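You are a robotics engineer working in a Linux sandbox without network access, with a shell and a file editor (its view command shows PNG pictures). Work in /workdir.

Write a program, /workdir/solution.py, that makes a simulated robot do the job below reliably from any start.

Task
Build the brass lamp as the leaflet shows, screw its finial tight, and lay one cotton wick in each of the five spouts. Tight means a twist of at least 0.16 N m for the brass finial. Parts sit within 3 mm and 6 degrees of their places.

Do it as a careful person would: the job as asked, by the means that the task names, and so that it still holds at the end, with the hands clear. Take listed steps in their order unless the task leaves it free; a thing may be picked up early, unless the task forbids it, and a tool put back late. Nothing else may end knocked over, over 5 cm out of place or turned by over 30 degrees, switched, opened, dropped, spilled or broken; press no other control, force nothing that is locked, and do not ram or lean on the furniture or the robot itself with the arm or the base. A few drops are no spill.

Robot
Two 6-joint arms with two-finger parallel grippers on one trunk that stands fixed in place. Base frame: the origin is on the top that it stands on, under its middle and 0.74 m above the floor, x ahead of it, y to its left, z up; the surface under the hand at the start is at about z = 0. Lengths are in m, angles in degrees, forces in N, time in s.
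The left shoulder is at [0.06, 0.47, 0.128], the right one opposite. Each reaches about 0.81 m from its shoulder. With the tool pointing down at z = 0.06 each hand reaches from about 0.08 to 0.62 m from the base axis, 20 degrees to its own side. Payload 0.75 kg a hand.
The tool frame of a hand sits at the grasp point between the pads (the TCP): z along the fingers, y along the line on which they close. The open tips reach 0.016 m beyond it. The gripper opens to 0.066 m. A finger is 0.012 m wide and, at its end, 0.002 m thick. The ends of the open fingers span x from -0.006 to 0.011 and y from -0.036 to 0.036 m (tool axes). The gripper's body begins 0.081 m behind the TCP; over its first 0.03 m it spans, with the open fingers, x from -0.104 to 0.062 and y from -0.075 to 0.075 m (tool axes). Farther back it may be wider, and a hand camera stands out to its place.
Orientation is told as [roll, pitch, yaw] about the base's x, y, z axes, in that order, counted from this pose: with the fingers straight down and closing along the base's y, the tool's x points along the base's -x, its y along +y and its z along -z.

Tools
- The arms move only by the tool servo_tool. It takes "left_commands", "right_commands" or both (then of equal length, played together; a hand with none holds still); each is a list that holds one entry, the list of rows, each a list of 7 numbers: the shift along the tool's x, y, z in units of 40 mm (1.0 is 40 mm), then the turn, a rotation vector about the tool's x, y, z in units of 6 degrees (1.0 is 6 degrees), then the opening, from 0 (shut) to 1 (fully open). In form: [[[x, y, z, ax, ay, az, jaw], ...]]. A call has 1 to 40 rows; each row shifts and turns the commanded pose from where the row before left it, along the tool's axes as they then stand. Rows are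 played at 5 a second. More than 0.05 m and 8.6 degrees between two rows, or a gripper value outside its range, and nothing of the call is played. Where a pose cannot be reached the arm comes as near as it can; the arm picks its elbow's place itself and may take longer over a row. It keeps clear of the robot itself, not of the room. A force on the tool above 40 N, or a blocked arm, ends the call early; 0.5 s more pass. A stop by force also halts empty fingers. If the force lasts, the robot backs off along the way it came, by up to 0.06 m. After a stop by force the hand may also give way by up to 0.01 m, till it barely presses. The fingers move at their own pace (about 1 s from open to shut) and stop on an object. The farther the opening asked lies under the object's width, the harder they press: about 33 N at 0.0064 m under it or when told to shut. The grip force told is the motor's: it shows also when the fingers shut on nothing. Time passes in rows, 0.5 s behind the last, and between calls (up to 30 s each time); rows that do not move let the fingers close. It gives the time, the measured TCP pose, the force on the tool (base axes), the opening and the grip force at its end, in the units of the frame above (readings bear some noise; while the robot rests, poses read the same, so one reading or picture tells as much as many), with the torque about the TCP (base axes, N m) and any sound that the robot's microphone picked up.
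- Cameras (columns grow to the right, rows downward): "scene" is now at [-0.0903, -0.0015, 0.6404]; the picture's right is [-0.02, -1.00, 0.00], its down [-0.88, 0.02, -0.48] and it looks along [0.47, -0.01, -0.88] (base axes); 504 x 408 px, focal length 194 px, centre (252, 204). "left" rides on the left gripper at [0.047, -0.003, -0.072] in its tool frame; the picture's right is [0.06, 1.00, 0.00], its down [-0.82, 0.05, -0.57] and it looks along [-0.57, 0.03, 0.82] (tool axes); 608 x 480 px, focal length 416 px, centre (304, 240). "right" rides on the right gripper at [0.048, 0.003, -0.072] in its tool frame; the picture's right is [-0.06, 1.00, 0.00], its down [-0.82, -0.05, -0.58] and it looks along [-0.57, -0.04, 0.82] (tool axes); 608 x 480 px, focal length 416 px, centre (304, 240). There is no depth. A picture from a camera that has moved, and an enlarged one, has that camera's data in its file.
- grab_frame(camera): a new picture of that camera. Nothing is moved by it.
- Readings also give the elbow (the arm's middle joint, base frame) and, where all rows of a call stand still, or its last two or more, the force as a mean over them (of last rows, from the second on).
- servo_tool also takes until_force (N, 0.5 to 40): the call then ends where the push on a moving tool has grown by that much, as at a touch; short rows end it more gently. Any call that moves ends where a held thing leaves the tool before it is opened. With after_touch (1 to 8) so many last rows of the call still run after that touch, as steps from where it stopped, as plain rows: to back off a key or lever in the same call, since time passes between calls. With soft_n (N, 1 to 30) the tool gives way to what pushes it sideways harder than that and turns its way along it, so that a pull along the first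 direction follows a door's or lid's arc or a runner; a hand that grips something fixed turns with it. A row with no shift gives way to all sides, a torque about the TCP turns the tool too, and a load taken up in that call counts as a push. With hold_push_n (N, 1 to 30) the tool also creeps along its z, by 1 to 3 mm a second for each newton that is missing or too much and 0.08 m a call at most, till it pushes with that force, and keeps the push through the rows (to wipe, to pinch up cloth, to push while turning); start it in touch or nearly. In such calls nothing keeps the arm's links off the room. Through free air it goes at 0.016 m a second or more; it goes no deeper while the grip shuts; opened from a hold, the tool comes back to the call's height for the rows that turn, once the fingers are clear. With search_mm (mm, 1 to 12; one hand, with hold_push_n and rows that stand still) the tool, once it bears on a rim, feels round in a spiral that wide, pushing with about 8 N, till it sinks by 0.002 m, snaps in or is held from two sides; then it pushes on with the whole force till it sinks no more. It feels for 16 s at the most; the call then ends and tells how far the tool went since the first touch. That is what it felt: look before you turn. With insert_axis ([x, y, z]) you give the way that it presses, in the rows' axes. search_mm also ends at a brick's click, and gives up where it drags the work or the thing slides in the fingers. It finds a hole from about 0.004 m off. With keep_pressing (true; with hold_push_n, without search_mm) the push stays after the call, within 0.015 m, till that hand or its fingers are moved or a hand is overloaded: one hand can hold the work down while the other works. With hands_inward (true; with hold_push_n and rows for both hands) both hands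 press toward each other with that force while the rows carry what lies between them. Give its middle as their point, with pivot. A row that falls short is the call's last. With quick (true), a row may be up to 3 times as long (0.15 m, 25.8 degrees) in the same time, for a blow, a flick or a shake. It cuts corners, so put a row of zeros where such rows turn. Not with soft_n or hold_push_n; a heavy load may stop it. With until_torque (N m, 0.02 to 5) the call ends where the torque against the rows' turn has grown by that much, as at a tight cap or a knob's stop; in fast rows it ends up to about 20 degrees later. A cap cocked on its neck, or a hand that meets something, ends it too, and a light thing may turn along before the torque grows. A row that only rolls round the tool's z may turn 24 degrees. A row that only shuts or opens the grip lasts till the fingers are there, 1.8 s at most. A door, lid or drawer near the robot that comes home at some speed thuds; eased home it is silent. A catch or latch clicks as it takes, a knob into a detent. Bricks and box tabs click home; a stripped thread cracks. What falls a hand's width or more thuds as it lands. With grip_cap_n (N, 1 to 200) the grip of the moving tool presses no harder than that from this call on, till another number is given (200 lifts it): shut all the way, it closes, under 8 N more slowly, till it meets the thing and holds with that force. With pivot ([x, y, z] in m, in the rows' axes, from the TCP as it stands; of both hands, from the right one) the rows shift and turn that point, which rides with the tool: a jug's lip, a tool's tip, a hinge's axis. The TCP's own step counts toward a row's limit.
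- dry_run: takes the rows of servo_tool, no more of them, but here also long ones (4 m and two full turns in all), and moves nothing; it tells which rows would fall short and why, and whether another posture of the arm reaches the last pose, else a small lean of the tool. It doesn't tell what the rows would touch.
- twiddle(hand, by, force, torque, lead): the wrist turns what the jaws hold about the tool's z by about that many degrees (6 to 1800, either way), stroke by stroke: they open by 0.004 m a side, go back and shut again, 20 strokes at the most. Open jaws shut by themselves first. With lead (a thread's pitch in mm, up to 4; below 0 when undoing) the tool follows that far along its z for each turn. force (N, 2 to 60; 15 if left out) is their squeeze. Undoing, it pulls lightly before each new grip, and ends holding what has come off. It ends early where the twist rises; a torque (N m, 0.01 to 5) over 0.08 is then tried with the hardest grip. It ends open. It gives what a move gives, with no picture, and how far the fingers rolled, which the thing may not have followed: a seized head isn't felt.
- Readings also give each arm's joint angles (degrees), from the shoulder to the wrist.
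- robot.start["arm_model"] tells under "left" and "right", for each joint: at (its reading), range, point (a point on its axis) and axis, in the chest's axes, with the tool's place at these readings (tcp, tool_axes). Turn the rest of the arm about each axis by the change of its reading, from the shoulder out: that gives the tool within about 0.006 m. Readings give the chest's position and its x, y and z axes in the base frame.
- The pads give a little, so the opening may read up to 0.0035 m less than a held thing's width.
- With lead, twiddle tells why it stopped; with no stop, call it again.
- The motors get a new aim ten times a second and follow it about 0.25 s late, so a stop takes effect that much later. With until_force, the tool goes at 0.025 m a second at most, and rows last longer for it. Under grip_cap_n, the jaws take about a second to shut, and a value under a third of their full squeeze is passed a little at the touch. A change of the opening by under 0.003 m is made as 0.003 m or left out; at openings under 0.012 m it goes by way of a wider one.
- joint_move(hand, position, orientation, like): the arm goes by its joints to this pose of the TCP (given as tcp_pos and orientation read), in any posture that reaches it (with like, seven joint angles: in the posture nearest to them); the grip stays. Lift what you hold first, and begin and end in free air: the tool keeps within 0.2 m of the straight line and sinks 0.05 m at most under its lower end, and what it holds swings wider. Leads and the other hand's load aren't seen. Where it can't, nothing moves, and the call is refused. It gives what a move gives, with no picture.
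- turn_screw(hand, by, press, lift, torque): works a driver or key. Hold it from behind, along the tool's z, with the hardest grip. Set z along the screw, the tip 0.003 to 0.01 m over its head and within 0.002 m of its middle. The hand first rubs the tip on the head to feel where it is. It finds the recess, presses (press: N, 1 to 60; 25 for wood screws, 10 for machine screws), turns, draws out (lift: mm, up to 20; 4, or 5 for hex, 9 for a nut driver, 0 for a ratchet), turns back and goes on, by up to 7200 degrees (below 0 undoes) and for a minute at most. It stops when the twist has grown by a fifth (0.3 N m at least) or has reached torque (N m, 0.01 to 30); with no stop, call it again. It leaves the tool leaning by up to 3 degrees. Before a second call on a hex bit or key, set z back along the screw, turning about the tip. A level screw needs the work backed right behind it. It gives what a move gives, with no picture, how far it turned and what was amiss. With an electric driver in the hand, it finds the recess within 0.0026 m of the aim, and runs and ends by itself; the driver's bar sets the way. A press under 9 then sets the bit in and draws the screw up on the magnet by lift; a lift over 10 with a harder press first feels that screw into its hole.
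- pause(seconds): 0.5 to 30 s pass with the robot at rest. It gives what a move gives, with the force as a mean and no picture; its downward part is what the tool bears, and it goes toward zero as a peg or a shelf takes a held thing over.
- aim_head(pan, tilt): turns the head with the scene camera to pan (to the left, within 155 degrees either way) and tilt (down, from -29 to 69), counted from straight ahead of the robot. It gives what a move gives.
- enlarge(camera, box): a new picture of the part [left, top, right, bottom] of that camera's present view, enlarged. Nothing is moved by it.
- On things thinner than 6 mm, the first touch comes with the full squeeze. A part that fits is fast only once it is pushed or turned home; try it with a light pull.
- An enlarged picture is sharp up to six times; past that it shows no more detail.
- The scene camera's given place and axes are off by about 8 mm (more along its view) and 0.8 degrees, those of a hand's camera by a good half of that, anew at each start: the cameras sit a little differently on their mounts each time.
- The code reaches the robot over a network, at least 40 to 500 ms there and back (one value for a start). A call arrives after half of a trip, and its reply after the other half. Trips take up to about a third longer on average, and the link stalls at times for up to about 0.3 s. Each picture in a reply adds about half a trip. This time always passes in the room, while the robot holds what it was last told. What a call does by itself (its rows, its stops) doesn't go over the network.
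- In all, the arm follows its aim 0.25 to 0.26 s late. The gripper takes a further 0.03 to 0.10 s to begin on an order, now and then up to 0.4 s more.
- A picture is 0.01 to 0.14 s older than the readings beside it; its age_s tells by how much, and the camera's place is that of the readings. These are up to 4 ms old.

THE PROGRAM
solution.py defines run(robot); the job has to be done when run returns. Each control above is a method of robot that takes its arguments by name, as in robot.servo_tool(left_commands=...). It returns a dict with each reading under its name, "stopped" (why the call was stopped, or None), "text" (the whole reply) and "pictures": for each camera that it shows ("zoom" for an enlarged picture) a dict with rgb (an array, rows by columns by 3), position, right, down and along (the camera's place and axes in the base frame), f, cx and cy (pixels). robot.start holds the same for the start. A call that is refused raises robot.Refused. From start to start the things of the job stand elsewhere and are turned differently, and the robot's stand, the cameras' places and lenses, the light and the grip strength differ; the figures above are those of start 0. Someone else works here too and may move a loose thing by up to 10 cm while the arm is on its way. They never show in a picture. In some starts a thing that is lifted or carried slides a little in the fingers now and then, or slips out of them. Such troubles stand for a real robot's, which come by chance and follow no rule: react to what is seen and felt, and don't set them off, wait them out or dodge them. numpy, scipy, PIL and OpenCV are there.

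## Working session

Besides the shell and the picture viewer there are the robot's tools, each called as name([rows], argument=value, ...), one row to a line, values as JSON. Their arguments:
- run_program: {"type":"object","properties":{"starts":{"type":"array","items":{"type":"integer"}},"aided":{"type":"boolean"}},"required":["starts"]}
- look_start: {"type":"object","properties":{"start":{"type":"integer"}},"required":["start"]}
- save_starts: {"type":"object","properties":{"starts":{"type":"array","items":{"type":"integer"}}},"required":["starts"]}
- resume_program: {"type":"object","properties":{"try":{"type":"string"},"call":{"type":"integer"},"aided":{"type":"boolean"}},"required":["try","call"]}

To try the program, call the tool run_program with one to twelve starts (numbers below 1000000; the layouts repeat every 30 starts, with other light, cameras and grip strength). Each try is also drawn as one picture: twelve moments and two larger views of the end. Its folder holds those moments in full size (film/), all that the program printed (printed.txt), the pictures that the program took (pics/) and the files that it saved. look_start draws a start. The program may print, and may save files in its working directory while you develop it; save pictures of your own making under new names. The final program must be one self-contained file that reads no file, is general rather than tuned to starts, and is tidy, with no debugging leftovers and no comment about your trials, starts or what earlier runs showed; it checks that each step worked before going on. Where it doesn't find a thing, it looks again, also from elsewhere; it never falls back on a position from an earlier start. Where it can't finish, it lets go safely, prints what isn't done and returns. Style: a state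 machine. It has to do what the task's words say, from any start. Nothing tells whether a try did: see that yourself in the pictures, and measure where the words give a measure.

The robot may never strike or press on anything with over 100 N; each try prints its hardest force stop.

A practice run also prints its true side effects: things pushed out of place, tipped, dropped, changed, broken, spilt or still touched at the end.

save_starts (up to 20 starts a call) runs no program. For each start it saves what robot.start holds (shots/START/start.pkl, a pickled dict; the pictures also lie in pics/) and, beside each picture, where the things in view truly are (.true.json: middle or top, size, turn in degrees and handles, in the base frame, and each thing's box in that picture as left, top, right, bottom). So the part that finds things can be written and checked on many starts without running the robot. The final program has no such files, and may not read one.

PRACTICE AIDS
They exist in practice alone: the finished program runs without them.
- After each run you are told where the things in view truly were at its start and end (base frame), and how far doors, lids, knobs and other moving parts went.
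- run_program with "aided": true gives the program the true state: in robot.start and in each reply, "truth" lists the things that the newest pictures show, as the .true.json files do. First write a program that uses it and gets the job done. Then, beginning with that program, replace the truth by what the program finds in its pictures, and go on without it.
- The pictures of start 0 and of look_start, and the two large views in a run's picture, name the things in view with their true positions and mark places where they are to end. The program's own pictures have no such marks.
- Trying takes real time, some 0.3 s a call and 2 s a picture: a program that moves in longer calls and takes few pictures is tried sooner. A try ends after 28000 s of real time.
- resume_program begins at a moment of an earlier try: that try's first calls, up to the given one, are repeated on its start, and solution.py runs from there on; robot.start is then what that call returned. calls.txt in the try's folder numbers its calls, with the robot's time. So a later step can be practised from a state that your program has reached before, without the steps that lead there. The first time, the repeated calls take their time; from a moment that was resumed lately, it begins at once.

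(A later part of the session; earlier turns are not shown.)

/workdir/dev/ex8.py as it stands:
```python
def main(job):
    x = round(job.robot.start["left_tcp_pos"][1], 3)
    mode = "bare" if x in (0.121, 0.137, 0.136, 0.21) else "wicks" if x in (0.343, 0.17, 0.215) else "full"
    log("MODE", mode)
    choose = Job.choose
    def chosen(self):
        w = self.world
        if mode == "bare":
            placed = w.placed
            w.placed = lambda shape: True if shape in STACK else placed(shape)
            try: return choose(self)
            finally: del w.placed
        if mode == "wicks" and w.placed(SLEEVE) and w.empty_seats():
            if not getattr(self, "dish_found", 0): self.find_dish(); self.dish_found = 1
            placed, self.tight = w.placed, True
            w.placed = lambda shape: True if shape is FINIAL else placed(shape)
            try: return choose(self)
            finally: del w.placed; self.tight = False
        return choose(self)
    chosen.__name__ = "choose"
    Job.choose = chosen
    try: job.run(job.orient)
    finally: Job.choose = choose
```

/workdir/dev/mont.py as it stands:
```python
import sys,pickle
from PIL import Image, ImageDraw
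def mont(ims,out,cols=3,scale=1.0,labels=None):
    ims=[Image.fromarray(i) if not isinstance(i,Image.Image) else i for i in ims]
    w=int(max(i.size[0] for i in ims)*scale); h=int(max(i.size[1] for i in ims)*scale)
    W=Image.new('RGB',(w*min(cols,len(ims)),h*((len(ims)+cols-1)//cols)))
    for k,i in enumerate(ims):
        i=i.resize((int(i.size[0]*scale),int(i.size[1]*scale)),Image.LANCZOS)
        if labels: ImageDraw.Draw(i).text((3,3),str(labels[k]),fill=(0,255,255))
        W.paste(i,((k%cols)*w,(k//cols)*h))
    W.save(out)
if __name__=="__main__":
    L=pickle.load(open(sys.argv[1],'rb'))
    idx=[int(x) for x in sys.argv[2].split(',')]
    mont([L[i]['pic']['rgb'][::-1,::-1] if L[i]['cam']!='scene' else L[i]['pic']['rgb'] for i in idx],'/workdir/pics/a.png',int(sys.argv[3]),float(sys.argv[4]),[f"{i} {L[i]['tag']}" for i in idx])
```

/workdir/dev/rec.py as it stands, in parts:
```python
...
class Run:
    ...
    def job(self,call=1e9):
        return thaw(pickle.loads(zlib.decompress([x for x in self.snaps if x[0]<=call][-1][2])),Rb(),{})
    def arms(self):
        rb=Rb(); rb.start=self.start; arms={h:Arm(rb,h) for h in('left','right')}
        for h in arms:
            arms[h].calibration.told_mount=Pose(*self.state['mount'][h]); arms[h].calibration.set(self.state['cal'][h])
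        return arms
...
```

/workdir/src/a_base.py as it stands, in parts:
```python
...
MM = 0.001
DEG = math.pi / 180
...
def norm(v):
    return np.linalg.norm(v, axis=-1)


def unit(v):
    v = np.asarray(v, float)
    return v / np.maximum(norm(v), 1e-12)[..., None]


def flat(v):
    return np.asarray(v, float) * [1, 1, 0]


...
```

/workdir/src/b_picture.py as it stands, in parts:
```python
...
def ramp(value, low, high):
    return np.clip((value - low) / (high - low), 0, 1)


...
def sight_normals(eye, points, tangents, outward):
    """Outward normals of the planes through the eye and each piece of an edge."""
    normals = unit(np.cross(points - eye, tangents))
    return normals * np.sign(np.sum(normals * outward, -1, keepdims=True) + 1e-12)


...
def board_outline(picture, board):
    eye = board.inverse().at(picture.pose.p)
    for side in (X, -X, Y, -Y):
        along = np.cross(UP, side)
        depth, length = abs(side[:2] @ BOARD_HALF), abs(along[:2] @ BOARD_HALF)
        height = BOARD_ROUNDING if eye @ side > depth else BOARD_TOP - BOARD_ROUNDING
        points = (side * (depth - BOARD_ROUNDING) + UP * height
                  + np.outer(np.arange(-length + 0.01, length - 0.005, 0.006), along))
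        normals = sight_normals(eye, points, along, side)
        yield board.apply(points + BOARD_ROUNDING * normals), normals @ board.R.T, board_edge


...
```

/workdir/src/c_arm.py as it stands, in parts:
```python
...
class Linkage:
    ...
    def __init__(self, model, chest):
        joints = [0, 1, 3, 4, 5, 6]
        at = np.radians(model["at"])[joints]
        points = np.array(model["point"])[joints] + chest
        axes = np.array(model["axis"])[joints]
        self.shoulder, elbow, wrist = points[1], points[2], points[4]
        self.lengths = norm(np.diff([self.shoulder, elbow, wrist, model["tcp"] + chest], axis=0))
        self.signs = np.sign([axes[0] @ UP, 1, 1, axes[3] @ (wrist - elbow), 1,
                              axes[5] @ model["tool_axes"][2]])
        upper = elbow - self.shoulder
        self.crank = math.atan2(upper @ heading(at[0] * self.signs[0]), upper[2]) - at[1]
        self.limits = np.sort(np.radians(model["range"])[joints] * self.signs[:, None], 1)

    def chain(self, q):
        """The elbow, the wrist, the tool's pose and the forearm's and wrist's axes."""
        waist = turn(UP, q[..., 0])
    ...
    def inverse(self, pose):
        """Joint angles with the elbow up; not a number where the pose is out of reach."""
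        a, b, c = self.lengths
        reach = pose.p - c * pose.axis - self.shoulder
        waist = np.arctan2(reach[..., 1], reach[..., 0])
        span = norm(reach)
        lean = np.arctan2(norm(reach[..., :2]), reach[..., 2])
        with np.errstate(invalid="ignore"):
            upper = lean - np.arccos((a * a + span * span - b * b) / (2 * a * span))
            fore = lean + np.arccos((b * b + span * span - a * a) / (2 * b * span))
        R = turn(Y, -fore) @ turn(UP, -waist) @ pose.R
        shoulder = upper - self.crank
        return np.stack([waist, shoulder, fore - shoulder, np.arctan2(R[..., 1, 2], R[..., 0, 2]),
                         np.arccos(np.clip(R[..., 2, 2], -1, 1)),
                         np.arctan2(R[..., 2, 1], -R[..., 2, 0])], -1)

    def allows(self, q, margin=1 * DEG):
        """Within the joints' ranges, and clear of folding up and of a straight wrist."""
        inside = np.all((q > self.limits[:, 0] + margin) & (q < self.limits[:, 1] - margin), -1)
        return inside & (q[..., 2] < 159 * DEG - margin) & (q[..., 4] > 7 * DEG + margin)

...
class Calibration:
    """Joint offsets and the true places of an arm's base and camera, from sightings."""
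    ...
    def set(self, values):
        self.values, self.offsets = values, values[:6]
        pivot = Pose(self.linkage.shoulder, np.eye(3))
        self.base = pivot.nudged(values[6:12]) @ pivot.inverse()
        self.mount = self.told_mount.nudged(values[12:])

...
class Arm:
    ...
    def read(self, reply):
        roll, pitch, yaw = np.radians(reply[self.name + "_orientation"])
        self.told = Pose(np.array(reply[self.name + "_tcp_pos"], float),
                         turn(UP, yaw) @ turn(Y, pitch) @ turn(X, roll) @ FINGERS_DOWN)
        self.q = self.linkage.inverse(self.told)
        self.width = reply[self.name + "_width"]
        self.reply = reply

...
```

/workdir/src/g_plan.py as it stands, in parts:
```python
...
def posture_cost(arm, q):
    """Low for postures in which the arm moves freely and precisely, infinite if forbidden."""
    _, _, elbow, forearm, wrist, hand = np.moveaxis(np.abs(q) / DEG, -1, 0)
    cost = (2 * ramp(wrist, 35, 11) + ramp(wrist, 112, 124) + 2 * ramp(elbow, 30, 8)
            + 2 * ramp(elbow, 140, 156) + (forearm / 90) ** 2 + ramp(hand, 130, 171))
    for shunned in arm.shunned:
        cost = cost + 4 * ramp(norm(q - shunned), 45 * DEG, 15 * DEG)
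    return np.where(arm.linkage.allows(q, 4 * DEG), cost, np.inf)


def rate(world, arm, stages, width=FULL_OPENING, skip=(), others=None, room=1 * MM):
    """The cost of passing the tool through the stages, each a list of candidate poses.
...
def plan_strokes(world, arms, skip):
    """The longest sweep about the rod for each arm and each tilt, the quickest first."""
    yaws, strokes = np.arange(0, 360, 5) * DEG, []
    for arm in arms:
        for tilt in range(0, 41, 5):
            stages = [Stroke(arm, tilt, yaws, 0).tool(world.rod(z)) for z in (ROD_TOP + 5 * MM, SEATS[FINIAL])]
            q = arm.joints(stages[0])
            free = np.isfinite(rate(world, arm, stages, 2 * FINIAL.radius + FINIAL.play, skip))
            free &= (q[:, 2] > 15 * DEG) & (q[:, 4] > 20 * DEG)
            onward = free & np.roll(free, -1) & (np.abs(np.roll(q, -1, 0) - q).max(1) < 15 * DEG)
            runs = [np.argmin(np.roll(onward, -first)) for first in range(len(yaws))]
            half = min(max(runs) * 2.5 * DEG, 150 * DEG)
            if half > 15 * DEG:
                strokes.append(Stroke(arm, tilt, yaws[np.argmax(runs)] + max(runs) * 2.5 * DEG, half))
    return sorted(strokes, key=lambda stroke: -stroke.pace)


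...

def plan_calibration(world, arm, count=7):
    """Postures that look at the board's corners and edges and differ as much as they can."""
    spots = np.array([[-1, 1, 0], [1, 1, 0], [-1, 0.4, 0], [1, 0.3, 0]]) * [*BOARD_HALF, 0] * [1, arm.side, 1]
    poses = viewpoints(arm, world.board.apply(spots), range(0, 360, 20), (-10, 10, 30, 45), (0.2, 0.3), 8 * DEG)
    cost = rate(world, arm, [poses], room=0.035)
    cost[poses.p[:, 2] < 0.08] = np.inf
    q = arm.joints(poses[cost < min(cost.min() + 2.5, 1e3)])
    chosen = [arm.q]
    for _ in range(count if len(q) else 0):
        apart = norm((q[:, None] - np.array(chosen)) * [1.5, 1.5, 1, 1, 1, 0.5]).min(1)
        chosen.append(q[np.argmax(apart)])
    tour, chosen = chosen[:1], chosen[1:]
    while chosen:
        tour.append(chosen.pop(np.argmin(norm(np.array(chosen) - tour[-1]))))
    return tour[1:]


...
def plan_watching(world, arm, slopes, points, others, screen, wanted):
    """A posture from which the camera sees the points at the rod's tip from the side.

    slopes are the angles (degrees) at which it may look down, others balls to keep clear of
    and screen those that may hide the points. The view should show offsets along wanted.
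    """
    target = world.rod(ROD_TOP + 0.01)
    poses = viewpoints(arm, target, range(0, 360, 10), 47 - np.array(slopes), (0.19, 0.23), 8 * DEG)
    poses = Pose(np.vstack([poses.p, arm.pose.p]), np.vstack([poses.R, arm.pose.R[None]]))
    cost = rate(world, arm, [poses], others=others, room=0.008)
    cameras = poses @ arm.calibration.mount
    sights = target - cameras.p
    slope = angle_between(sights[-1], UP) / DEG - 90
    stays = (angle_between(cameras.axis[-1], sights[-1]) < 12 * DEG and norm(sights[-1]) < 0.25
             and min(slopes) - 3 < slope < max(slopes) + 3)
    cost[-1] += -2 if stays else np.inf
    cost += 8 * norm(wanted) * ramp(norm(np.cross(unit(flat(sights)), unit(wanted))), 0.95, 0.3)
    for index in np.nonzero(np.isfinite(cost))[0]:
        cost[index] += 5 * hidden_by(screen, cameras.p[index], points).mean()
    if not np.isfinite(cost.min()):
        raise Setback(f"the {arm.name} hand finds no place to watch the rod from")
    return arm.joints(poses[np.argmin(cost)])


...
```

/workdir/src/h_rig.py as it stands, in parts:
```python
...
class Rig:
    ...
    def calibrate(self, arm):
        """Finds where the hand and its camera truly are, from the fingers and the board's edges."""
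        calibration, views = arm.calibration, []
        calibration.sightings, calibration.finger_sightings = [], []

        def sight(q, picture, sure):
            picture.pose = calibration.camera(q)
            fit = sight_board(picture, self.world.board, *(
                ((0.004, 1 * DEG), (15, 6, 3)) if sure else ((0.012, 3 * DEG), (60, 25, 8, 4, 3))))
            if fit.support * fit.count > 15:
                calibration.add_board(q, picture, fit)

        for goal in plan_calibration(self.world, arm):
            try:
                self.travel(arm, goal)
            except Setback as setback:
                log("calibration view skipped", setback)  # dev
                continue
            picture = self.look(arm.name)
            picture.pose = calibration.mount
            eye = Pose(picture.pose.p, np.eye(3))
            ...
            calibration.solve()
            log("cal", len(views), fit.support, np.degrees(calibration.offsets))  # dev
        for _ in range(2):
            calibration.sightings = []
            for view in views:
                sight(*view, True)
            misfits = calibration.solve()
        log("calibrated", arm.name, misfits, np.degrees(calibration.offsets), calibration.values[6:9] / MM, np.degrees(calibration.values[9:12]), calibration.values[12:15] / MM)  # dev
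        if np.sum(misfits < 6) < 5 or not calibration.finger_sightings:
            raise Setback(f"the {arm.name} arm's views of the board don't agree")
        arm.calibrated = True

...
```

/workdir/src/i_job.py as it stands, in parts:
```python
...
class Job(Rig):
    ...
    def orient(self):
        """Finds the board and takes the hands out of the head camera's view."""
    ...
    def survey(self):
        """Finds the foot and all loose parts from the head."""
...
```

```bash
cd /workdir && grep -B22 -A3 "ValueError" /tmp/m0.txt | cut -c1-200; grep -m1 -B14 "small collar and the rod" /tmp/m0.txt | cut -c1-200;  grep -m1 -B38 "no longer" /tmp/m11.txt | cut -c1-200
```

```text
[ 79   150] STATE screw
Traceback (most recent call last):
  File "/tmp/all_1000.py", line 2326, in run
    main(JOB[0])
    ~~~~^^^^^^^^
  File "<string>", line 22, in main
  File "/tmp/all_1000.py", line 1728, in run
    state = state()
  File "/tmp/all_1000.py", line 2138, in screw
    self.sight_finial(arm)
    ~~~~~~~~~~~~~~~~~^^^^^
  File "/tmp/all_1000.py", line 2125, in sight_finial
    picture = self.look(arm.name, finial.middle + arm.bias, 0.04)
  File "/tmp/all_1000.py", line 1589, in look
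    picture = Picture(self.robot.enlarge(camera=camera, box=box)["pictures"]["zoom"])
                      ~~~~~~~~~~~~~~~~~~^^^^^^^^^^^^^^^^^^^^^^^^
  File "/tmp/all_1000.py", line 2313, in call
    try: reply = getattr(self.robot, name)(**args)
                 ~~~~~~~~~~~~~~~~~~~~~~~~~^^^^^^^^
  File "/workdir/dev/mock.py", line 82, in enlarge
    b=box or [0,0,*L.size]; k=L.size[0]/(b[2]-b[0]); size=(L.size[0],int(round((b[3]-b[1])*k))); c=(L.centre+0.5-b[:2])*k
                                                                         ~~~~~^^^^^^^^^^^^^^^
ValueError: cannot convert float NaN to integer

[ 80   150] STATE end
RESULT 2 built 1 tight False loose ['bell piece', 'large collar', 'vase piece', 'small collar', 'stem bead', 'flared piece', 'top sleeve', 'oil dish', 'wick', 'wick', 'wick', 'wick', 'wick'] time 150 
[114   208] seated 0.62 [-0.1   0.1  -0.27]
[114   208] STATE choose
[114   208] plan small collar thread left 1.09 tilt 30.00 goal [0. 0. 1.] [-68.   6. 131.   1.  73.   1.] [-75.  22.  80.  29.  87.  72.]
[114   208] STATE pick
[116   213] close look 1.15 [-0.17 -0.2  -0.03] [-0.02  0.12  0.16]
[118   216] at grasp [-0.01  0.02  0.01]
[119   217] closed 39.95 40.00 25.00
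[121   219] in hand 0.90 0.89 96 [-0.2   0.   -0.09] [0.09 0.03 0.05] 39.95
[121   219] STATE thread
[124   227] in hand 0.76 0.75 96 [-0.01  0.   -0.  ] [-0.03 -0.05 -0.01] 39.95
[127   233]   sight right sup 0.98 n 55 rod 0.70 0.274 miss 0.12 (model 0.11) lean 0.1 (0.1) dz 0.9 [0.79 0.61]
[128   233]   sight right sup 0.98 n 55 rod 0.00 0.272 miss 0.12 (model 0.12) lean 0.1 (0.1) dz 0.9 [0.79 0.61]
[129   233]   sight right sup 0.98 n 55 rod 0.00 0.272 miss 0.12 (model 0.12) lean 0.1 (0.1) dz 0.9 [0.79 0.61]
[130   233]   sight right sup 0.98 n 55 rod 0.00 0.272 miss 0.12 (model 0.12) lean 0.1 (0.1) dz 0.9 [0.79 0.61]
Setback: the small collar and the rod aren't seen well enough
[  6     7] board [ 0.3  -0.07  0.  ] 0.89
[  6     7] STATE survey
[  9     7]    foot [324.45 -71.84  28.  ] 0.00 0.00
[  9     7]    oil dish [ 352.28 -255.15   24.28] 0.37 1.06
[  9     7]    large collar [210.01  67.72  17.28] 0.14 1.09
[  9     7]    small collar [242.76 151.38  17.45] 0.04 1.08
[  9     7]    bell piece [407.53 201.9   28.03] 0.08 1.03
[  9     7]    vase piece [403.6   70.57  34.56] 0.10 1.03
[  9     7]    stem bead [184.09 176.41  22.05] 0.08 1.00
[  9     7]    top sleeve [204.97 -71.86  21.1 ] 0.02 0.99
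[  9     7]    flared piece [128.29 -47.    17.07] 65.81 0.95
[  9     7]    finial [ 149.39 -160.73   17.37] 79.51 0.89
[  9     7]    wick [ 215.08 -246.34   23.2 ] 90.00 0.00
[  9     7]    wick [ 215.12 -211.48   23.2 ] 90.00 0.00
[  9     7]    wick [ 215.16 -176.58   23.2 ] 90.00 0.00
[  9     7]    wick [ 215.04 -316.17   23.2 ] 90.00 0.00
[  9     7]    wick [ 215.06 -281.28   23.2 ] 90.00 0.00
[  9     7] STATE calibrate_arms
[ 11    12] cal 1 0.98 [-0.03  0.    0.   -0.22  0.04 -0.02]
[ 13    14] cal 2 1.00 [ 0.22 -0.42  0.07 -0.95  1.37  0.44]
[ 15    20] cal 3 1.00 [ 0.11 -0.07  0.59 -0.1  -0.23  0.09]
[ 17    23] cal 4 1.00 [ 0.   -0.22  0.58 -0.05 -0.16 -0.13]
[ 20    35] cal 5 1.00 [-0.08 -0.48  1.05 -0.26 -0.46 -0.29]
[ 22    38] cal 6 1.00 [-0.08 -0.6   1.31 -0.32 -0.58 -0.26]
[ 24    44] cal 7 1.00 [-0.14 -0.12  1.52 -0.3  -0.7  -0.39]
[ 24    44] calibrated left [0.51 0.51 0.65 0.35 0.76 1.83 0.84] [-0.04  0.19  0.19 -0.16 -0.2  -0.06] [  -1.14 -157.39    0.52] [-0.14 -0.09 -0.04] [ 0.08  0.06 -0.15]
[ 27    51] cal 1 1.00 [0.02 0.01 0.01 0.18 0.11 0.02]
[ 29    54] cal 2 1.00 [0.02 0.01 0.   0.04 0.03 0.02]
[ 31    57] cal 3 0.98 [ 0.03 -0.09  0.07  0.01  0.02  0.05]
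[ 33    63] cal 4 1.00 [ 0.01 -0.08  0.04  0.    0.03  0.01]
[ 35    66] cal 5 1.00 [ 0.01  0.14 -0.    0.   -0.08 -0.04]
[ 38    77] cal 6 1.00 [ 0.02  0.07  0.02 -0.05 -0.07 -0.02]
[ 40    83] cal 7 1.00 [ 0.03  0.06 -0.16  0.01  0.1   0.03]
[ 40    83] calibrated right [0.4  0.6  1.15 2.01 1.71 1.43 1.39] [ 0.04  0.02 -0.1   0.02  0.08  0.04] [-1.82 -0.18 -0.27] [-0.    0.06  0.04] [ 0.01  0.12 -0.1 ]
[ 41    87] STATE choose
[ 41    87] plan bell piece thread left 1.26 tilt 55.00 goal [0. 0. 1.] [ -44.   21.  116.   56.   74. -137.] [ -76.   30.   92.   57.   77. -120.]
[ 41    87] STATE pick
[ 43    91] close look 0.00 [-0.01 -0.01  0.01] [0. 0. 0.]
Setback: the bell piece is no longer where it was
```

```bash
cd /workdir && grep -B16 "Traceback" /tmp/m0.txt | cut -c1-200; cat > /tmp/e1.py <<'E'
def main(job):
    job.orient(); job.survey(); arm=job.arms['left']
    s0=Calibration.solve
    def solve(self):
        r=s0(self); print('   solve',len(self.sightings),self.values[6:9]/MM,r); return r
    Calibration.solve=solve
    job.calibrate(arm)
E
cp /tmp/e1.py dev/e1.py; rm -f /tmp/mock/*.png; PICS=1 python dev/mock.py dev/e1.py 18 | grep "solve\|cal"; python - <<'E'
import sys,glob; sys.path.insert(0,'/workdir/dev')
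from mont import mont
from PIL import Image; import numpy as np
f=sorted(glob.glob('/tmp/mock/*.png'))[-7:]
mont([np.array(Image.open(x)) for x in f],'/workdir/pics/a.png',4,0.5,f)
E
```

```text
[ 53   113] STATE pick
[ 56   123] close look 1.00 [ 0.47  1.93 -0.13] [ 0.22 -0.09  0.23]
[ 58   127] at grasp [-0.    0.2  -0.15]
[ 59   128] closed 23.95 23.60 25.00
[ 61   130] in hand 0.90 0.90 99 [-0.13  0.15  0.02] [-0.01  0.04  0.  ] 23.95
[ 61   130] STATE start_finial
[ 63   133] in hand 0.85 0.85 99 [-0.01  0.    0.  ] [-0.01 -0.06  0.  ] 23.95
[ 65   135]   sight left sup 0.77 n 74 rod -0.50 0.241 miss 0.14 (model -0.36) lean -0.0 (-0.0) dz -0.0 [-0.79 -0.61]
[ 67   138]   sight right sup 0.95 n 56 rod -0.60 0.297 miss -0.24 (model -0.39) lean -0.3 (-0.2) dz -1.3 [ 0.85 -0.53]
[ 67   138] aligned [0.3  0.43 0.  ] (array([-0.05,  1.  ,  0.  ]), 0.0003085086902233749) lean [-0.24  0.26]
[ 69   142]    pressed [-0.24 -0.07 -0.05] [0, 0, 0] [0, 0, 0] w 24.0 [] []
[ 71   144]    turned back [ 0.07 -0.03  0.  ] [0, 0, 0] [0, 0, 0] w 24.0 [] []
[ 73   146]    turned on [ 0.03 -0.01 -0.3 ] [0, 0, 0] [0, 0, 0] w 24.0 [] []
[ 75   148]    pulled [-0.07 -0.11 -0.3 ] [0, 0, 0] [0, 0, 0] w 24.0 [] []
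[ 79   150]    let go [nan nan nan] [0, 0, 0] [0, 0, 0] w 39.6 [] []
[ 79   150] STATE screw
Traceback (most recent call last):
[ 11    12] cal 1 0.98 [-0.03  0.    0.   -0.22  0.04 -0.02]
   solve 1 [-0.92  0.03 -0.  ] [0.18]
   solve 2 [  -0.44 -156.51   -0.37] [0.72 1.89]
[ 13    14] cal 2 1.00 [ 0.22 -0.42  0.07 -0.95  1.37  0.44]
   solve 2 [  -0.44 -156.58   -0.37] [0.72 1.89]
   solve 3 [  -1.68 -154.84   -1.29] [0.7  2.51 0.55]
[ 15    20] cal 3 1.00 [ 0.11 -0.07  0.59 -0.1  -0.23  0.09]
   solve 3 [  -1.69 -154.86   -1.29] [0.7  2.51 0.55]
   solve 4 [  -0.53 -149.36   -1.37] [0.75 2.77 0.31 0.2 ]
[ 17    23] cal 4 1.00 [ 0.   -0.22  0.58 -0.05 -0.16 -0.13]
   solve 4 [  -0.53 -149.39   -1.37] [0.76 2.77 0.31 0.2 ]
   solve 5 [   1.59 -147.33   -0.64] [1.24 2.82 0.14 0.1  1.07]
[ 20    35] cal 5 1.00 [-0.08 -0.48  1.05 -0.26 -0.46 -0.29]
   solve 5 [   1.58 -147.35   -0.64] [1.24 2.82 0.14 0.1  1.07]
   solve 6 [   1.65 -156.91   -0.63] [1.17 2.23 0.14 0.09 1.05 0.49]
[ 22    38] cal 6 1.00 [-0.08 -0.6   1.31 -0.32 -0.58 -0.26]
   solve 6 [   1.65 -156.92   -0.63] [1.17 2.23 0.14 0.09 1.05 0.49]
   solve 7 [   1.8  -155.37   -0.71] [0.86 3.08 0.26 0.61 1.4  0.97 0.7 ]
[ 24    44] cal 7 1.00 [-0.14 -0.12  1.52 -0.3  -0.7  -0.39]
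   solve 7 [  -1.4  -157.76    0.54] [0.54 0.54 0.69 0.36 0.67 1.74 0.86]
   solve 7 [  -1.14 -157.39    0.52] [0.51 0.51 0.65 0.35 0.76 1.83 0.84]
[ 24    44] calibrated left [0.51 0.51 0.65 0.35 0.76 1.83 0.84] [-0.04  0.19  0.19 -0.16 -0.2  -0.06] [  -1.14 -157.39    0.52] [-0.14 -0.09 -0.04] [ 0.08  0.06 -0.15]
RESULT 18 built 0 tight False loose ['bell piece', 'large collar', 'vase piece', 'small collar', 'stem bead', 'flared piece', 'top sleeve', 'oil dish', 'finial', 'wick', 'wick', 'wick', 'wick', 'wick'] time 44 cpu 36 calls 24
```

View /workdir/pics/a.png

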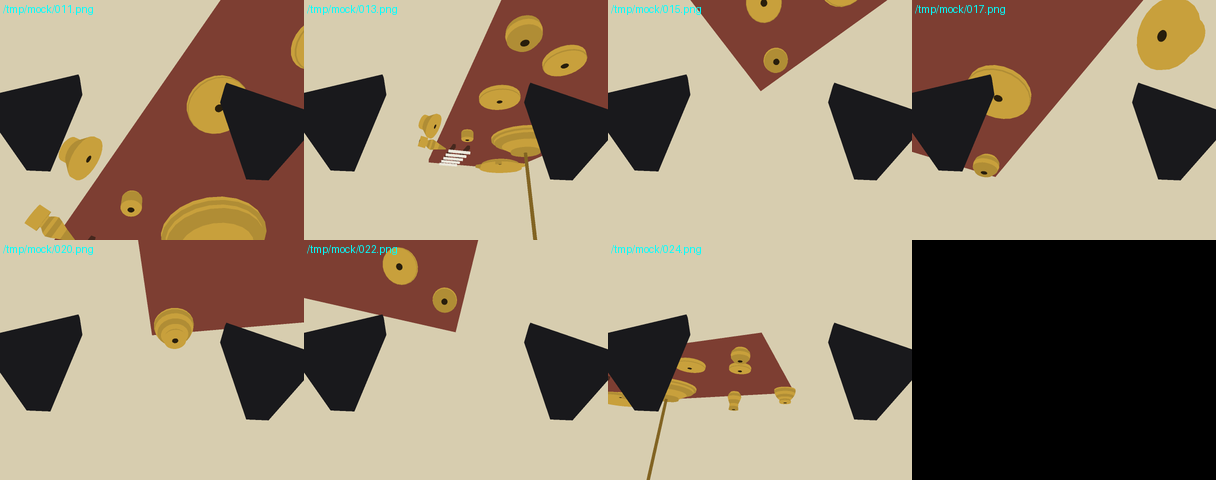

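```bash
cd /workdir && python - <<'E'
def sub(f,a,b,n=1):
    s=open(f).read(); assert a in s,(f,a); open(f,'w').write(s.replace(a,b) if n==0 else s.replace(a,b,n))
sub('src/b_picture.py','''        normals = sight_normals(eye, points, along, side)
        yield board''','''        points = points[unit(eye - points)[:, 2] > 0.36]
        normals = sight_normals(eye, points, along, side)
        yield board''')
sub('src/c_arm.py','''        span = norm(reach)
''','''        span = np.where(norm(reach) < a + b + 1 * MM, np.minimum(norm(reach), a + b - 1e-9), np.nan)
''')
sub('src/c_arm.py','''        """Within the joints' ranges, and clear of folding up and of a straight wrist."""
        inside = np.all((q > self.limits[:, 0] + margin) & (q < self.limits[:, 1] - margin), -1)
        return inside & (q[..., 2] < 159 * DEG - margin) & (q[..., 4] > 7 * DEG + margin)''','''        """Within the joints' ranges, and clear of folding up and of a straight elbow or wrist."""
        return np.all((q > self.limits[:, 0] + margin) & (q < self.limits[:, 1] - margin), -1)''')
sub('src/c_arm.py','''self.signs[:, None], 1)
''','''self.signs[:, None], 1)
        self.limits[2] = self.crank + 4 * DEG, min(159 * DEG, self.limits[2, 1])
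        self.limits[4, 0] = 7 * DEG
''')
sub('src/g_plan.py',"2 * ramp(elbow, 30, 8)","3 * ramp(elbow, 40, 20)")
sub('src/g_plan.py',"(q[:, 2] > 15 * DEG)","(q[:, 2] > 27 * DEG)")
sub('src/g_plan.py',"    cost += 8 * norm(wanted) * ramp(norm(np.cross(unit(flat(sights)), unit(wanted))), 0.95, 0.3)","    across = norm(np.cross(unit(flat(sights)), wanted))\n    cost += norm(wanted) * (6 * ramp(across, 0.95, 0.5) + 20 * ramp(across, 0.5, 0))")
sub('src/g_plan.py',"def plan_calibration(world, arm, count=7):","def plan_calibration(world, arm, random, count=7):")
sub('src/g_plan.py',"    cost = rate(world, arm, [poses], room=0.035)\n","    cost = rate(world, arm, [poses], room=0.035) + 0.5 * random.random(len(poses.p))\n")
sub('src/h_rig.py',"plan_calibration(self.world, arm)","plan_calibration(self.world, arm, self.random)")
sub('src/h_rig.py','''        calibration, views = arm.calibration, []
        calibration.sightings, calibration.finger_sightings = [], []
''','''        calibration = arm.calibration = Calibration(arm.linkage, arm.calibration.told_mount)
        views = []
''')
sub('src/h_rig.py','''        if np.sum(misfits < 6) < 5 or not calibration.finger_sightings:
''','''        if (np.sum(misfits < 6) < 5 or not calibration.finger_sightings
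                or np.abs(calibration.values / calibration.DOUBT).max() > 5):
            calibration.set(np.zeros(18))
''')
E
cat > /tmp/chk.py <<'E'
exec(open('/workdir/dev/rec.py').read().split("if __name__")[0])
for t in ('012','013','010_start4'):
    try:
        j=Run(t).job()
        for a in j.arms.values(): print(t,a.name,a.calibration.values/a.calibration.DOUBT,np.degrees(a.linkage.crank),np.degrees(a.linkage.limits).T)
    except Exception as e: print(t,e)
E
python /tmp/chk.py
(OMP_NUM_THREADS=1 timeout 570 python dev/mock.py dev/ex8.py 2 1 > /tmp/m0.txt 2>&1 &  OMP_NUM_THREADS=1 timeout 570 python dev/mock.py dev/ex8.py 18 7 > /tmp/m11.txt 2>&1; wait); grep -h "MODE\|Setback\|RESULT\|mock t\|Error\|plan " /tmp/m0.txt /tmp/m11.txt | cut -c1-190
```

```text
012 'NoneType' object is not iterable
013 left [ 0.09 -0.62  0.16  0.14 -1.14 -2.04 -2.4  -0.94  0.26  0.55  1.01  0.09 -1.04 -0.52  1.04 -0.14  0.58  0.12] 11.218762619075072 [[-175. -104.    2. -175. -105. -175.]
 [ 175.   70.  178.  175.  126.  175.]]
013 right [-0.22  0.48 -0.11  0.81  0.03 -2.65 -1.59 -1.    0.96  0.17 -0.25 -0.22  1.36  0.23 -0.96  0.38 -0.59  0.16] 11.213790678872808 [[-175. -104.    2. -175. -105. -175.]
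 [ 175.   70.  178.  175.  126.  175.]]
010_start4 left [ 0.09 -0.62  0.16  0.14 -1.14 -2.04 -2.4  -0.94  0.26  0.55  1.01  0.09 -1.04 -0.52  1.04 -0.14  0.58  0.12] 11.218762619075072 [[-175. -104.    2. -175. -105. -175.]
 [ 175.   70.  178.  175.  126.  175.]]
010_start4 right [-0.22  0.48 -0.11  0.81  0.03 -2.65 -1.59 -1.    0.96  0.17 -0.25 -0.22  1.36  0.23 -0.96  0.38 -0.59  0.16] 11.213790678872808 [[-175. -104.    2. -175. -105. -175.]
 [ 175.   70.  178.  175.  126.  175.]]
[  0     0] MODE bare
[ 40    88] plan finial set_down right 10.26 tilt 55.00 goal [-124.76  -29.91 -206.  ] [ 97.  29. 114. -72.  67. 155.] [ 86.  28. 106. -76.  51. -59.]
[ 53   113] plan finial start_finial left 0.90 tilt 20.00 goal [ 0.  0. 11.] [-67.  25.  95.  -2.  40.   3.] [-54.  25.  52.  -0.  83.   1.]
RESULT 2 built 1 tight True loose ['bell piece', 'large collar', 'vase piece', 'small collar', 'stem bead', 'flared piece', 'top sleeve', 'oil dish', 'wick', 'wick', 'wick', 'wick', 'wick'] 
[  0     0] MODE full
[ 40    84] plan bell piece thread left 1.29 tilt 55.00 goal [0. 0. 1.] [ -52.   20.  118.   45.   83. -146.] [ -83.   31.   92.   54.   82. -123.]
[ 67   129] plan large collar thread left 0.84 tilt 55.00 goal [0. 0. 1.] [-66.  16. 116. -31.  64. 130.] [-39.  24. 101. -59.  72. 120.]
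[ 90   169] plan vase piece thread left 0.66 tilt 35.00 goal [0. 0. 1.] [ -66.   10.  120.   46.   52. -105.] [-75.  10. 102.  38.  58. -83.]
[116   211] plan small collar thread left 1.09 tilt 30.00 goal [0. 0. 1.] [-69.   7. 130.   1.  74.   1.] [-75.  23.  78.  29.  88.  72.]
[139   249] plan stem bead thread left 0.86 tilt 10.00 goal [0. 0. 1.] [-47.  -6. 139.  -1.  58.  -7.] [-57.  22.  73.  -9.  90. -66.]
[163   290] plan flared piece thread left 0.31 tilt 0.00 goal [0. 0. 1.] [-85.  23.  98.   0.  60. -75.] [-61.  19.  71.   0.  90. -71.]
[186   323] plan oil dish thread right 0.53 tilt 23.51 goal [0. 0. 1.] [ 74.  26.  93. -24.  69.  14.] [ 78.  25.  59. -17.  80. -54.]
[209   362] plan top sleeve thread left 0.78 tilt 0.00 goal [0. 0. 1.] [-78.  25.  95.   0.  61.  42.] [-62.  20.  65.   0.  96.  38.]
Setback: the top sleeve and the rod aren't seen well enough
[237   407] plan top sleeve thread left 0.78 tilt 0.00 goal [0. 0. 1.] [-78.  24.  96.   0.  61. 122.] [-62.  19.  66.   0.  96. 118.]
Setback: the left arm finds no free way
[242   409] plan top sleeve thread left 0.78 tilt 0.00 goal [0. 0. 1.] [-78.  25.  95.   0.  61.  42.] [-62.  20.  65.   0.  96.  38.]
Setback: the left arm finds no free way
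[247   410] plan top sleeve thread left 0.88 tilt 20.00 goal [0. 0. 1.] [-81.  15. 113.  13.  35. -30.] [-65.   6.  86.   9.  70. -27.]
[267   442] plan finial set_down left 2.34 tilt 55.00 goal [ -94.88  120.27 -206.  ] [-34.  18. 113. -27.  75. 143.] [-97.  19. 123.  48.  78.  34.]
[280   465] plan finial start_finial left 1.04 tilt 0.00 goal [ 0.  0. 11.] [-67.   2. 128.   1.  51.  83.] [-61.  21.  57.   0. 102.   1.]
[378   638] plan wick lay_wick left 2.44 tilt 85.00 goal [ 57.51  41.99 213.73] [-80.  36.  74.   6.  70. -82.] [-63.  19.  67.  15.  97. -98.]
[395   662] plan wick lay_wick left 2.84 tilt 95.00 goal [-22.16  67.67 213.73] [-78.  45.  58.  -5.  79. 103.] [-61.  15.  72.   1.  99.  11.]
Setback: the dish isn't seen well enough
[414   699] plan wick lay_wick left 2.83 tilt 95.00 goal [-22.16  67.67 213.73] [-78.  45.  58.  -5.  79. 103.] [-61.  15.  72.   1.  99.  11.]
Setback: the dish isn't seen well enough
[433   735] plan wick lay_wick left 2.83 tilt 95.00 goal [-22.16  67.67 213.73] [-78.  45.  58.  -5.  79. 103.] [-61.  15.  72.   1.  99.  11.]
Setback: the dish isn't seen well enough
[452   772] plan wick lay_wick left 2.83 tilt 95.00 goal [-22.16  67.67 213.73] [-78.  45.  58.  -5.  79. 103.] [-61.  15.  72.   1.  99.  11.]
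Setback: the dish isn't seen well enough
[471   808] plan wick lay_wick left 2.83 tilt 95.00 goal [-22.16  67.67 213.73] [-78.  45.  58.  -5.  79. 103.] [-61.  15.  72.   1.  99.  11.]
Setback: the dish isn't seen well enough
[490   845] plan wick lay_wick left 2.83 tilt 95.00 goal [-22.16  67.67 213.73] [-78.  45.  58.  -5.  79. 103.] [-61.  15.  72.   1.  99.  11.]
Setback: the dish isn't seen well enough
[509   882] plan wick lay_wick left 2.83 tilt 95.00 goal [-22.16  67.67 213.73] [-78.  45.  58.  -5.  79. 103.] [-61.  15.  72.   1.  99.  11.]
Setback: the dish isn't seen well enough
[528   920] plan wick lay_wick left 2.83 tilt 95.00 goal [-22.16  67.67 213.73] [-78.  45.  58.  -5.  79. 103.] [-61.  15.  72.   1.  99.  11.]
Setback: the dish isn't seen well enough
RESULT 1 built 10 tight True loose ['wick', 'wick', 'wick'] time 940 cpu 421 calls 538
[  0     0] MODE full
[ 40    82] plan bell piece thread left 1.20 tilt 55.00 goal [0. 0. 1.] [ -58.   39.   82.   47.   91. -131.] [-77.  37.  80.  65.  49. -97.]
[ 67   130] plan large collar thread left 1.14 tilt 55.00 goal [0. 0. 1.] [-51.  46.  74. -40.  99. 137.] [-48.  43.  67. -60.  64.  96.]
[ 90   170] plan vase piece thread left 0.72 tilt 40.00 goal [0. 0. 1.] [ -63.   45.   61.   39.   86. -110.] [-70.  29.  75.  28.  43. -45.]
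[118   222] plan small collar thread left 0.75 tilt 35.00 goal [0. 0. 1.] [-42.  20. 110. -36.  67. 128.] [-58.  31.  67. -22.  54.  41.]
[140   256] plan stem bead thread left 1.19 tilt 35.00 goal [0. 0. 1.] [-46.  11. 124. -39.  61. 129.] [-60.  28.  68. -15.  51.  26.]
[161   286] plan flared piece thread right 0.51 tilt 40.00 goal [0. 0. 1.] [70. 34. 82. 20. 81. 44.] [ 59.  -0. 105. -10.  35.  14.]
[184   323] plan oil dish thread right 0.51 tilt 23.51 goal [0. 0. 1.] [ 58.   7. 122. -29.  54.   6.] [ 70.   5.  88. -21.  75. -39.]
[207   360] plan top sleeve thread right 0.87 tilt 5.00 goal [0. 0. 1.] [ 72.  23.  96.  -5.  63. -56.] [  59.   24.   57.   -5.   97. -102.]
[230   396] plan finial set_down right 2.77 tilt 60.00 goal [  25.26 -210.05 -206.  ] [ 62.  12. 119.  20.  60.  53.] [ 63.  20. 123. -61.  74. 142.]
[244   423] plan finial start_finial right 1.19 tilt 5.00 goal [ 0.  0. 11.] [ 33.   7. 121.   1.  47.  -8.] [56. 23. 54. -0. 98.  1.]
[342   600] plan wick lay_wick right 1.66 tilt 90.00 goal [  2.51  71.17 213.73] [ 62.   6. 121.  -0.  53.  62.] [ 57.  27.  54.   5.  91. -31.]
[359   622] plan wick lay_wick right 1.51 tilt 90.00 goal [ 68.46  19.6  213.73] [ 59.   2. 128.  -0.  51.  59.] [56. 26. 54. -6. 92. 39.]
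[376   648] plan wick lay_wick right 1.58 tilt 80.00 goal [-18.79   6.85 204.7 ] [ 60.  -5. 136. -13.  44.  69.] [60. 24. 58. -0. 98. 80.]
[393   670] plan wick lay_wick right 1.65 tilt 90.00 goal [ 39.8  -59.05 213.73] [ 51.  -8. 139.  -0.  49.  51.] [ 56.  25.  57. -10. 102. 110.]
[410   690] plan wick lay_wick right 2.24 tilt 95.00 goal [-43.86 -56.1  213.73] [  49.   -6.  138.   -3.   59. -129.] [ 56.  21.  62.   0. 102.   4.]
RESULT 18 built 14 tight True loose [] time 721 cpu 184 calls 429
[  0     0] MODE wicks
[ 39    81] plan bell piece thread left 1.26 tilt 55.00 goal [0. 0. 1.] [ -48.   20.  117.   60.   70. -135.] [ -71.   33.   86.   58.   75. -115.]
[ 66   125] plan large collar thread left 1.30 tilt 55.00 goal [0. 0. 1.] [ -76.   28.  110.   41.   85. -147.] [ -70.   38.   75.   54.   85. -115.]
[ 89   159] plan vase piece thread left 0.55 tilt 35.00 goal [0. 0. 1.] [ -45.   27.   91.   35.   75. -119.] [-64.  27.  76.  36.  76. -93.]
Setback: the left arm finds no free way
[ 96   169] plan vase piece thread left 0.65 tilt 35.00 goal [0. 0. 1.] [-44.  14. 112.  45.  47. -94.] [-61.  16.  93.  34.  53. -68.]
[123   210] plan small collar thread left 0.75 tilt 30.00 goal [0. 0. 1.] [ -54.    2.  135.   39.   52. -121.] [-60.  16.  88.  27.  59. -61.]
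[145   242] plan stem bead thread left 0.73 tilt 10.00 goal [0. 0. 1.] [-30.   3. 127.   0.  40.  -0.] [-51.  23.  71.   0.  76.  -1.]
[167   273] plan flared piece thread left 0.33 tilt 15.00 goal [0. 0. 1.] [-41.  11. 115.   0.  39.  -1.] [-51.  19.  72.   0.  74.  -1.]
[189   304] plan oil dish thread right 0.64 tilt 30.12 goal [0. 0. 1.] [ 55.  14. 114. -37.  35. 124.] [ 61.  26.  60. -11.  66.  74.]
[212   343] plan top sleeve thread left 0.97 tilt 10.00 goal [0. 0. 1.] [-66.  -1. 135.  -1.  36.   5.] [-51.  23.  59.   0.  88.  -1.]
[236   382] plan wick lay_wick left 2.83 tilt 80.00 goal [  4.73  19.43 204.7 ] [-70.  41.  65.  10.  71. -73.] [-48.  27.  53.  -0. 100.  56.]
[253   406] plan wick lay_wick left 2.53 tilt 80.00 goal [ 71.01   5.35 213.73] [-73.  47.  53.  10.  77. 105.] [-55.  26.  56.  17.  87. 122.]
[270   427] plan wick lay_wick left 3.68 tilt 80.00 goal [-17.02  10.51 204.7 ] [-71.  49.  51.   7.  68. -74.] [-52.  23.  59.  -0.  98. -21.]
[287   451] plan wick lay_wick left 4.68 tilt 55.00 goal [ 27.03 -65.88 213.73] [-82.  56.  44.  36.  69. -95.] [-47.   9.  91. -24.  39.  34.]
Setback: the dish isn't seen well enough
[308   484] plan wick lay_wick left 5.57 tilt 95.00 goal [  7.59 -18.5  204.7 ] [-67.  52.  47. -12.  65. 114.] [-51.  29.  51.  -4.  86.  17.]
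Setback: the wick isn't in the fingers as it should be
[321   506] plan wick lay_wick left 5.57 tilt 95.00 goal [  7.59 -18.5  204.7 ] [-67.  52.  47. -12.  65. 114.] [-51.  29.  51.  -4.  86.  17.]
Setback: the wick isn't in the fingers as it should be
[334   528] plan wick lay_wick left 5.57 tilt 95.00 goal [  7.59 -18.5  204.7 ] [-67.  52.  47. -12.  65. 114.] [-51.  29.  51.  -4.  86.  17.]
Setback: the wick isn't in the fingers as it should be
[347   551] plan wick lay_wick left 5.57 tilt 95.00 goal [  7.59 -18.5  204.7 ] [-67.  52.  47. -12.  65. 114.] [-51.  29.  51.  -4.  86.  17.]
Setback: the wick isn't in the fingers as it should be
[360   574] plan wick lay_wick left 5.57 tilt 95.00 goal [  7.59 -18.5  204.7 ] [-67.  52.  47. -12.  65. 114.] [-51.  29.  51.  -4.  86.  17.]
Setback: the wick isn't in the fingers as it should be
[374   597] plan wick lay_wick left 5.57 tilt 95.00 goal [  7.59 -18.5  204.7 ] [-67.  52.  47. -12.  65. 114.] [-51.  29.  51.  -4.  86.  17.]
Setback: the wick isn't in the fingers as it should be
[387   619] plan wick lay_wick left 5.57 tilt 95.00 goal [  7.59 -18.5  204.7 ] [-67.  52.  47. -12.  65. 114.] [-51.  29.  51.  -4.  86.  17.]
Setback: the wick isn't in the fingers as it should be
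RESULT 7 built 11 tight False loose ['finial', 'wick', 'wick'] time 630 cpu 217 calls 392
```

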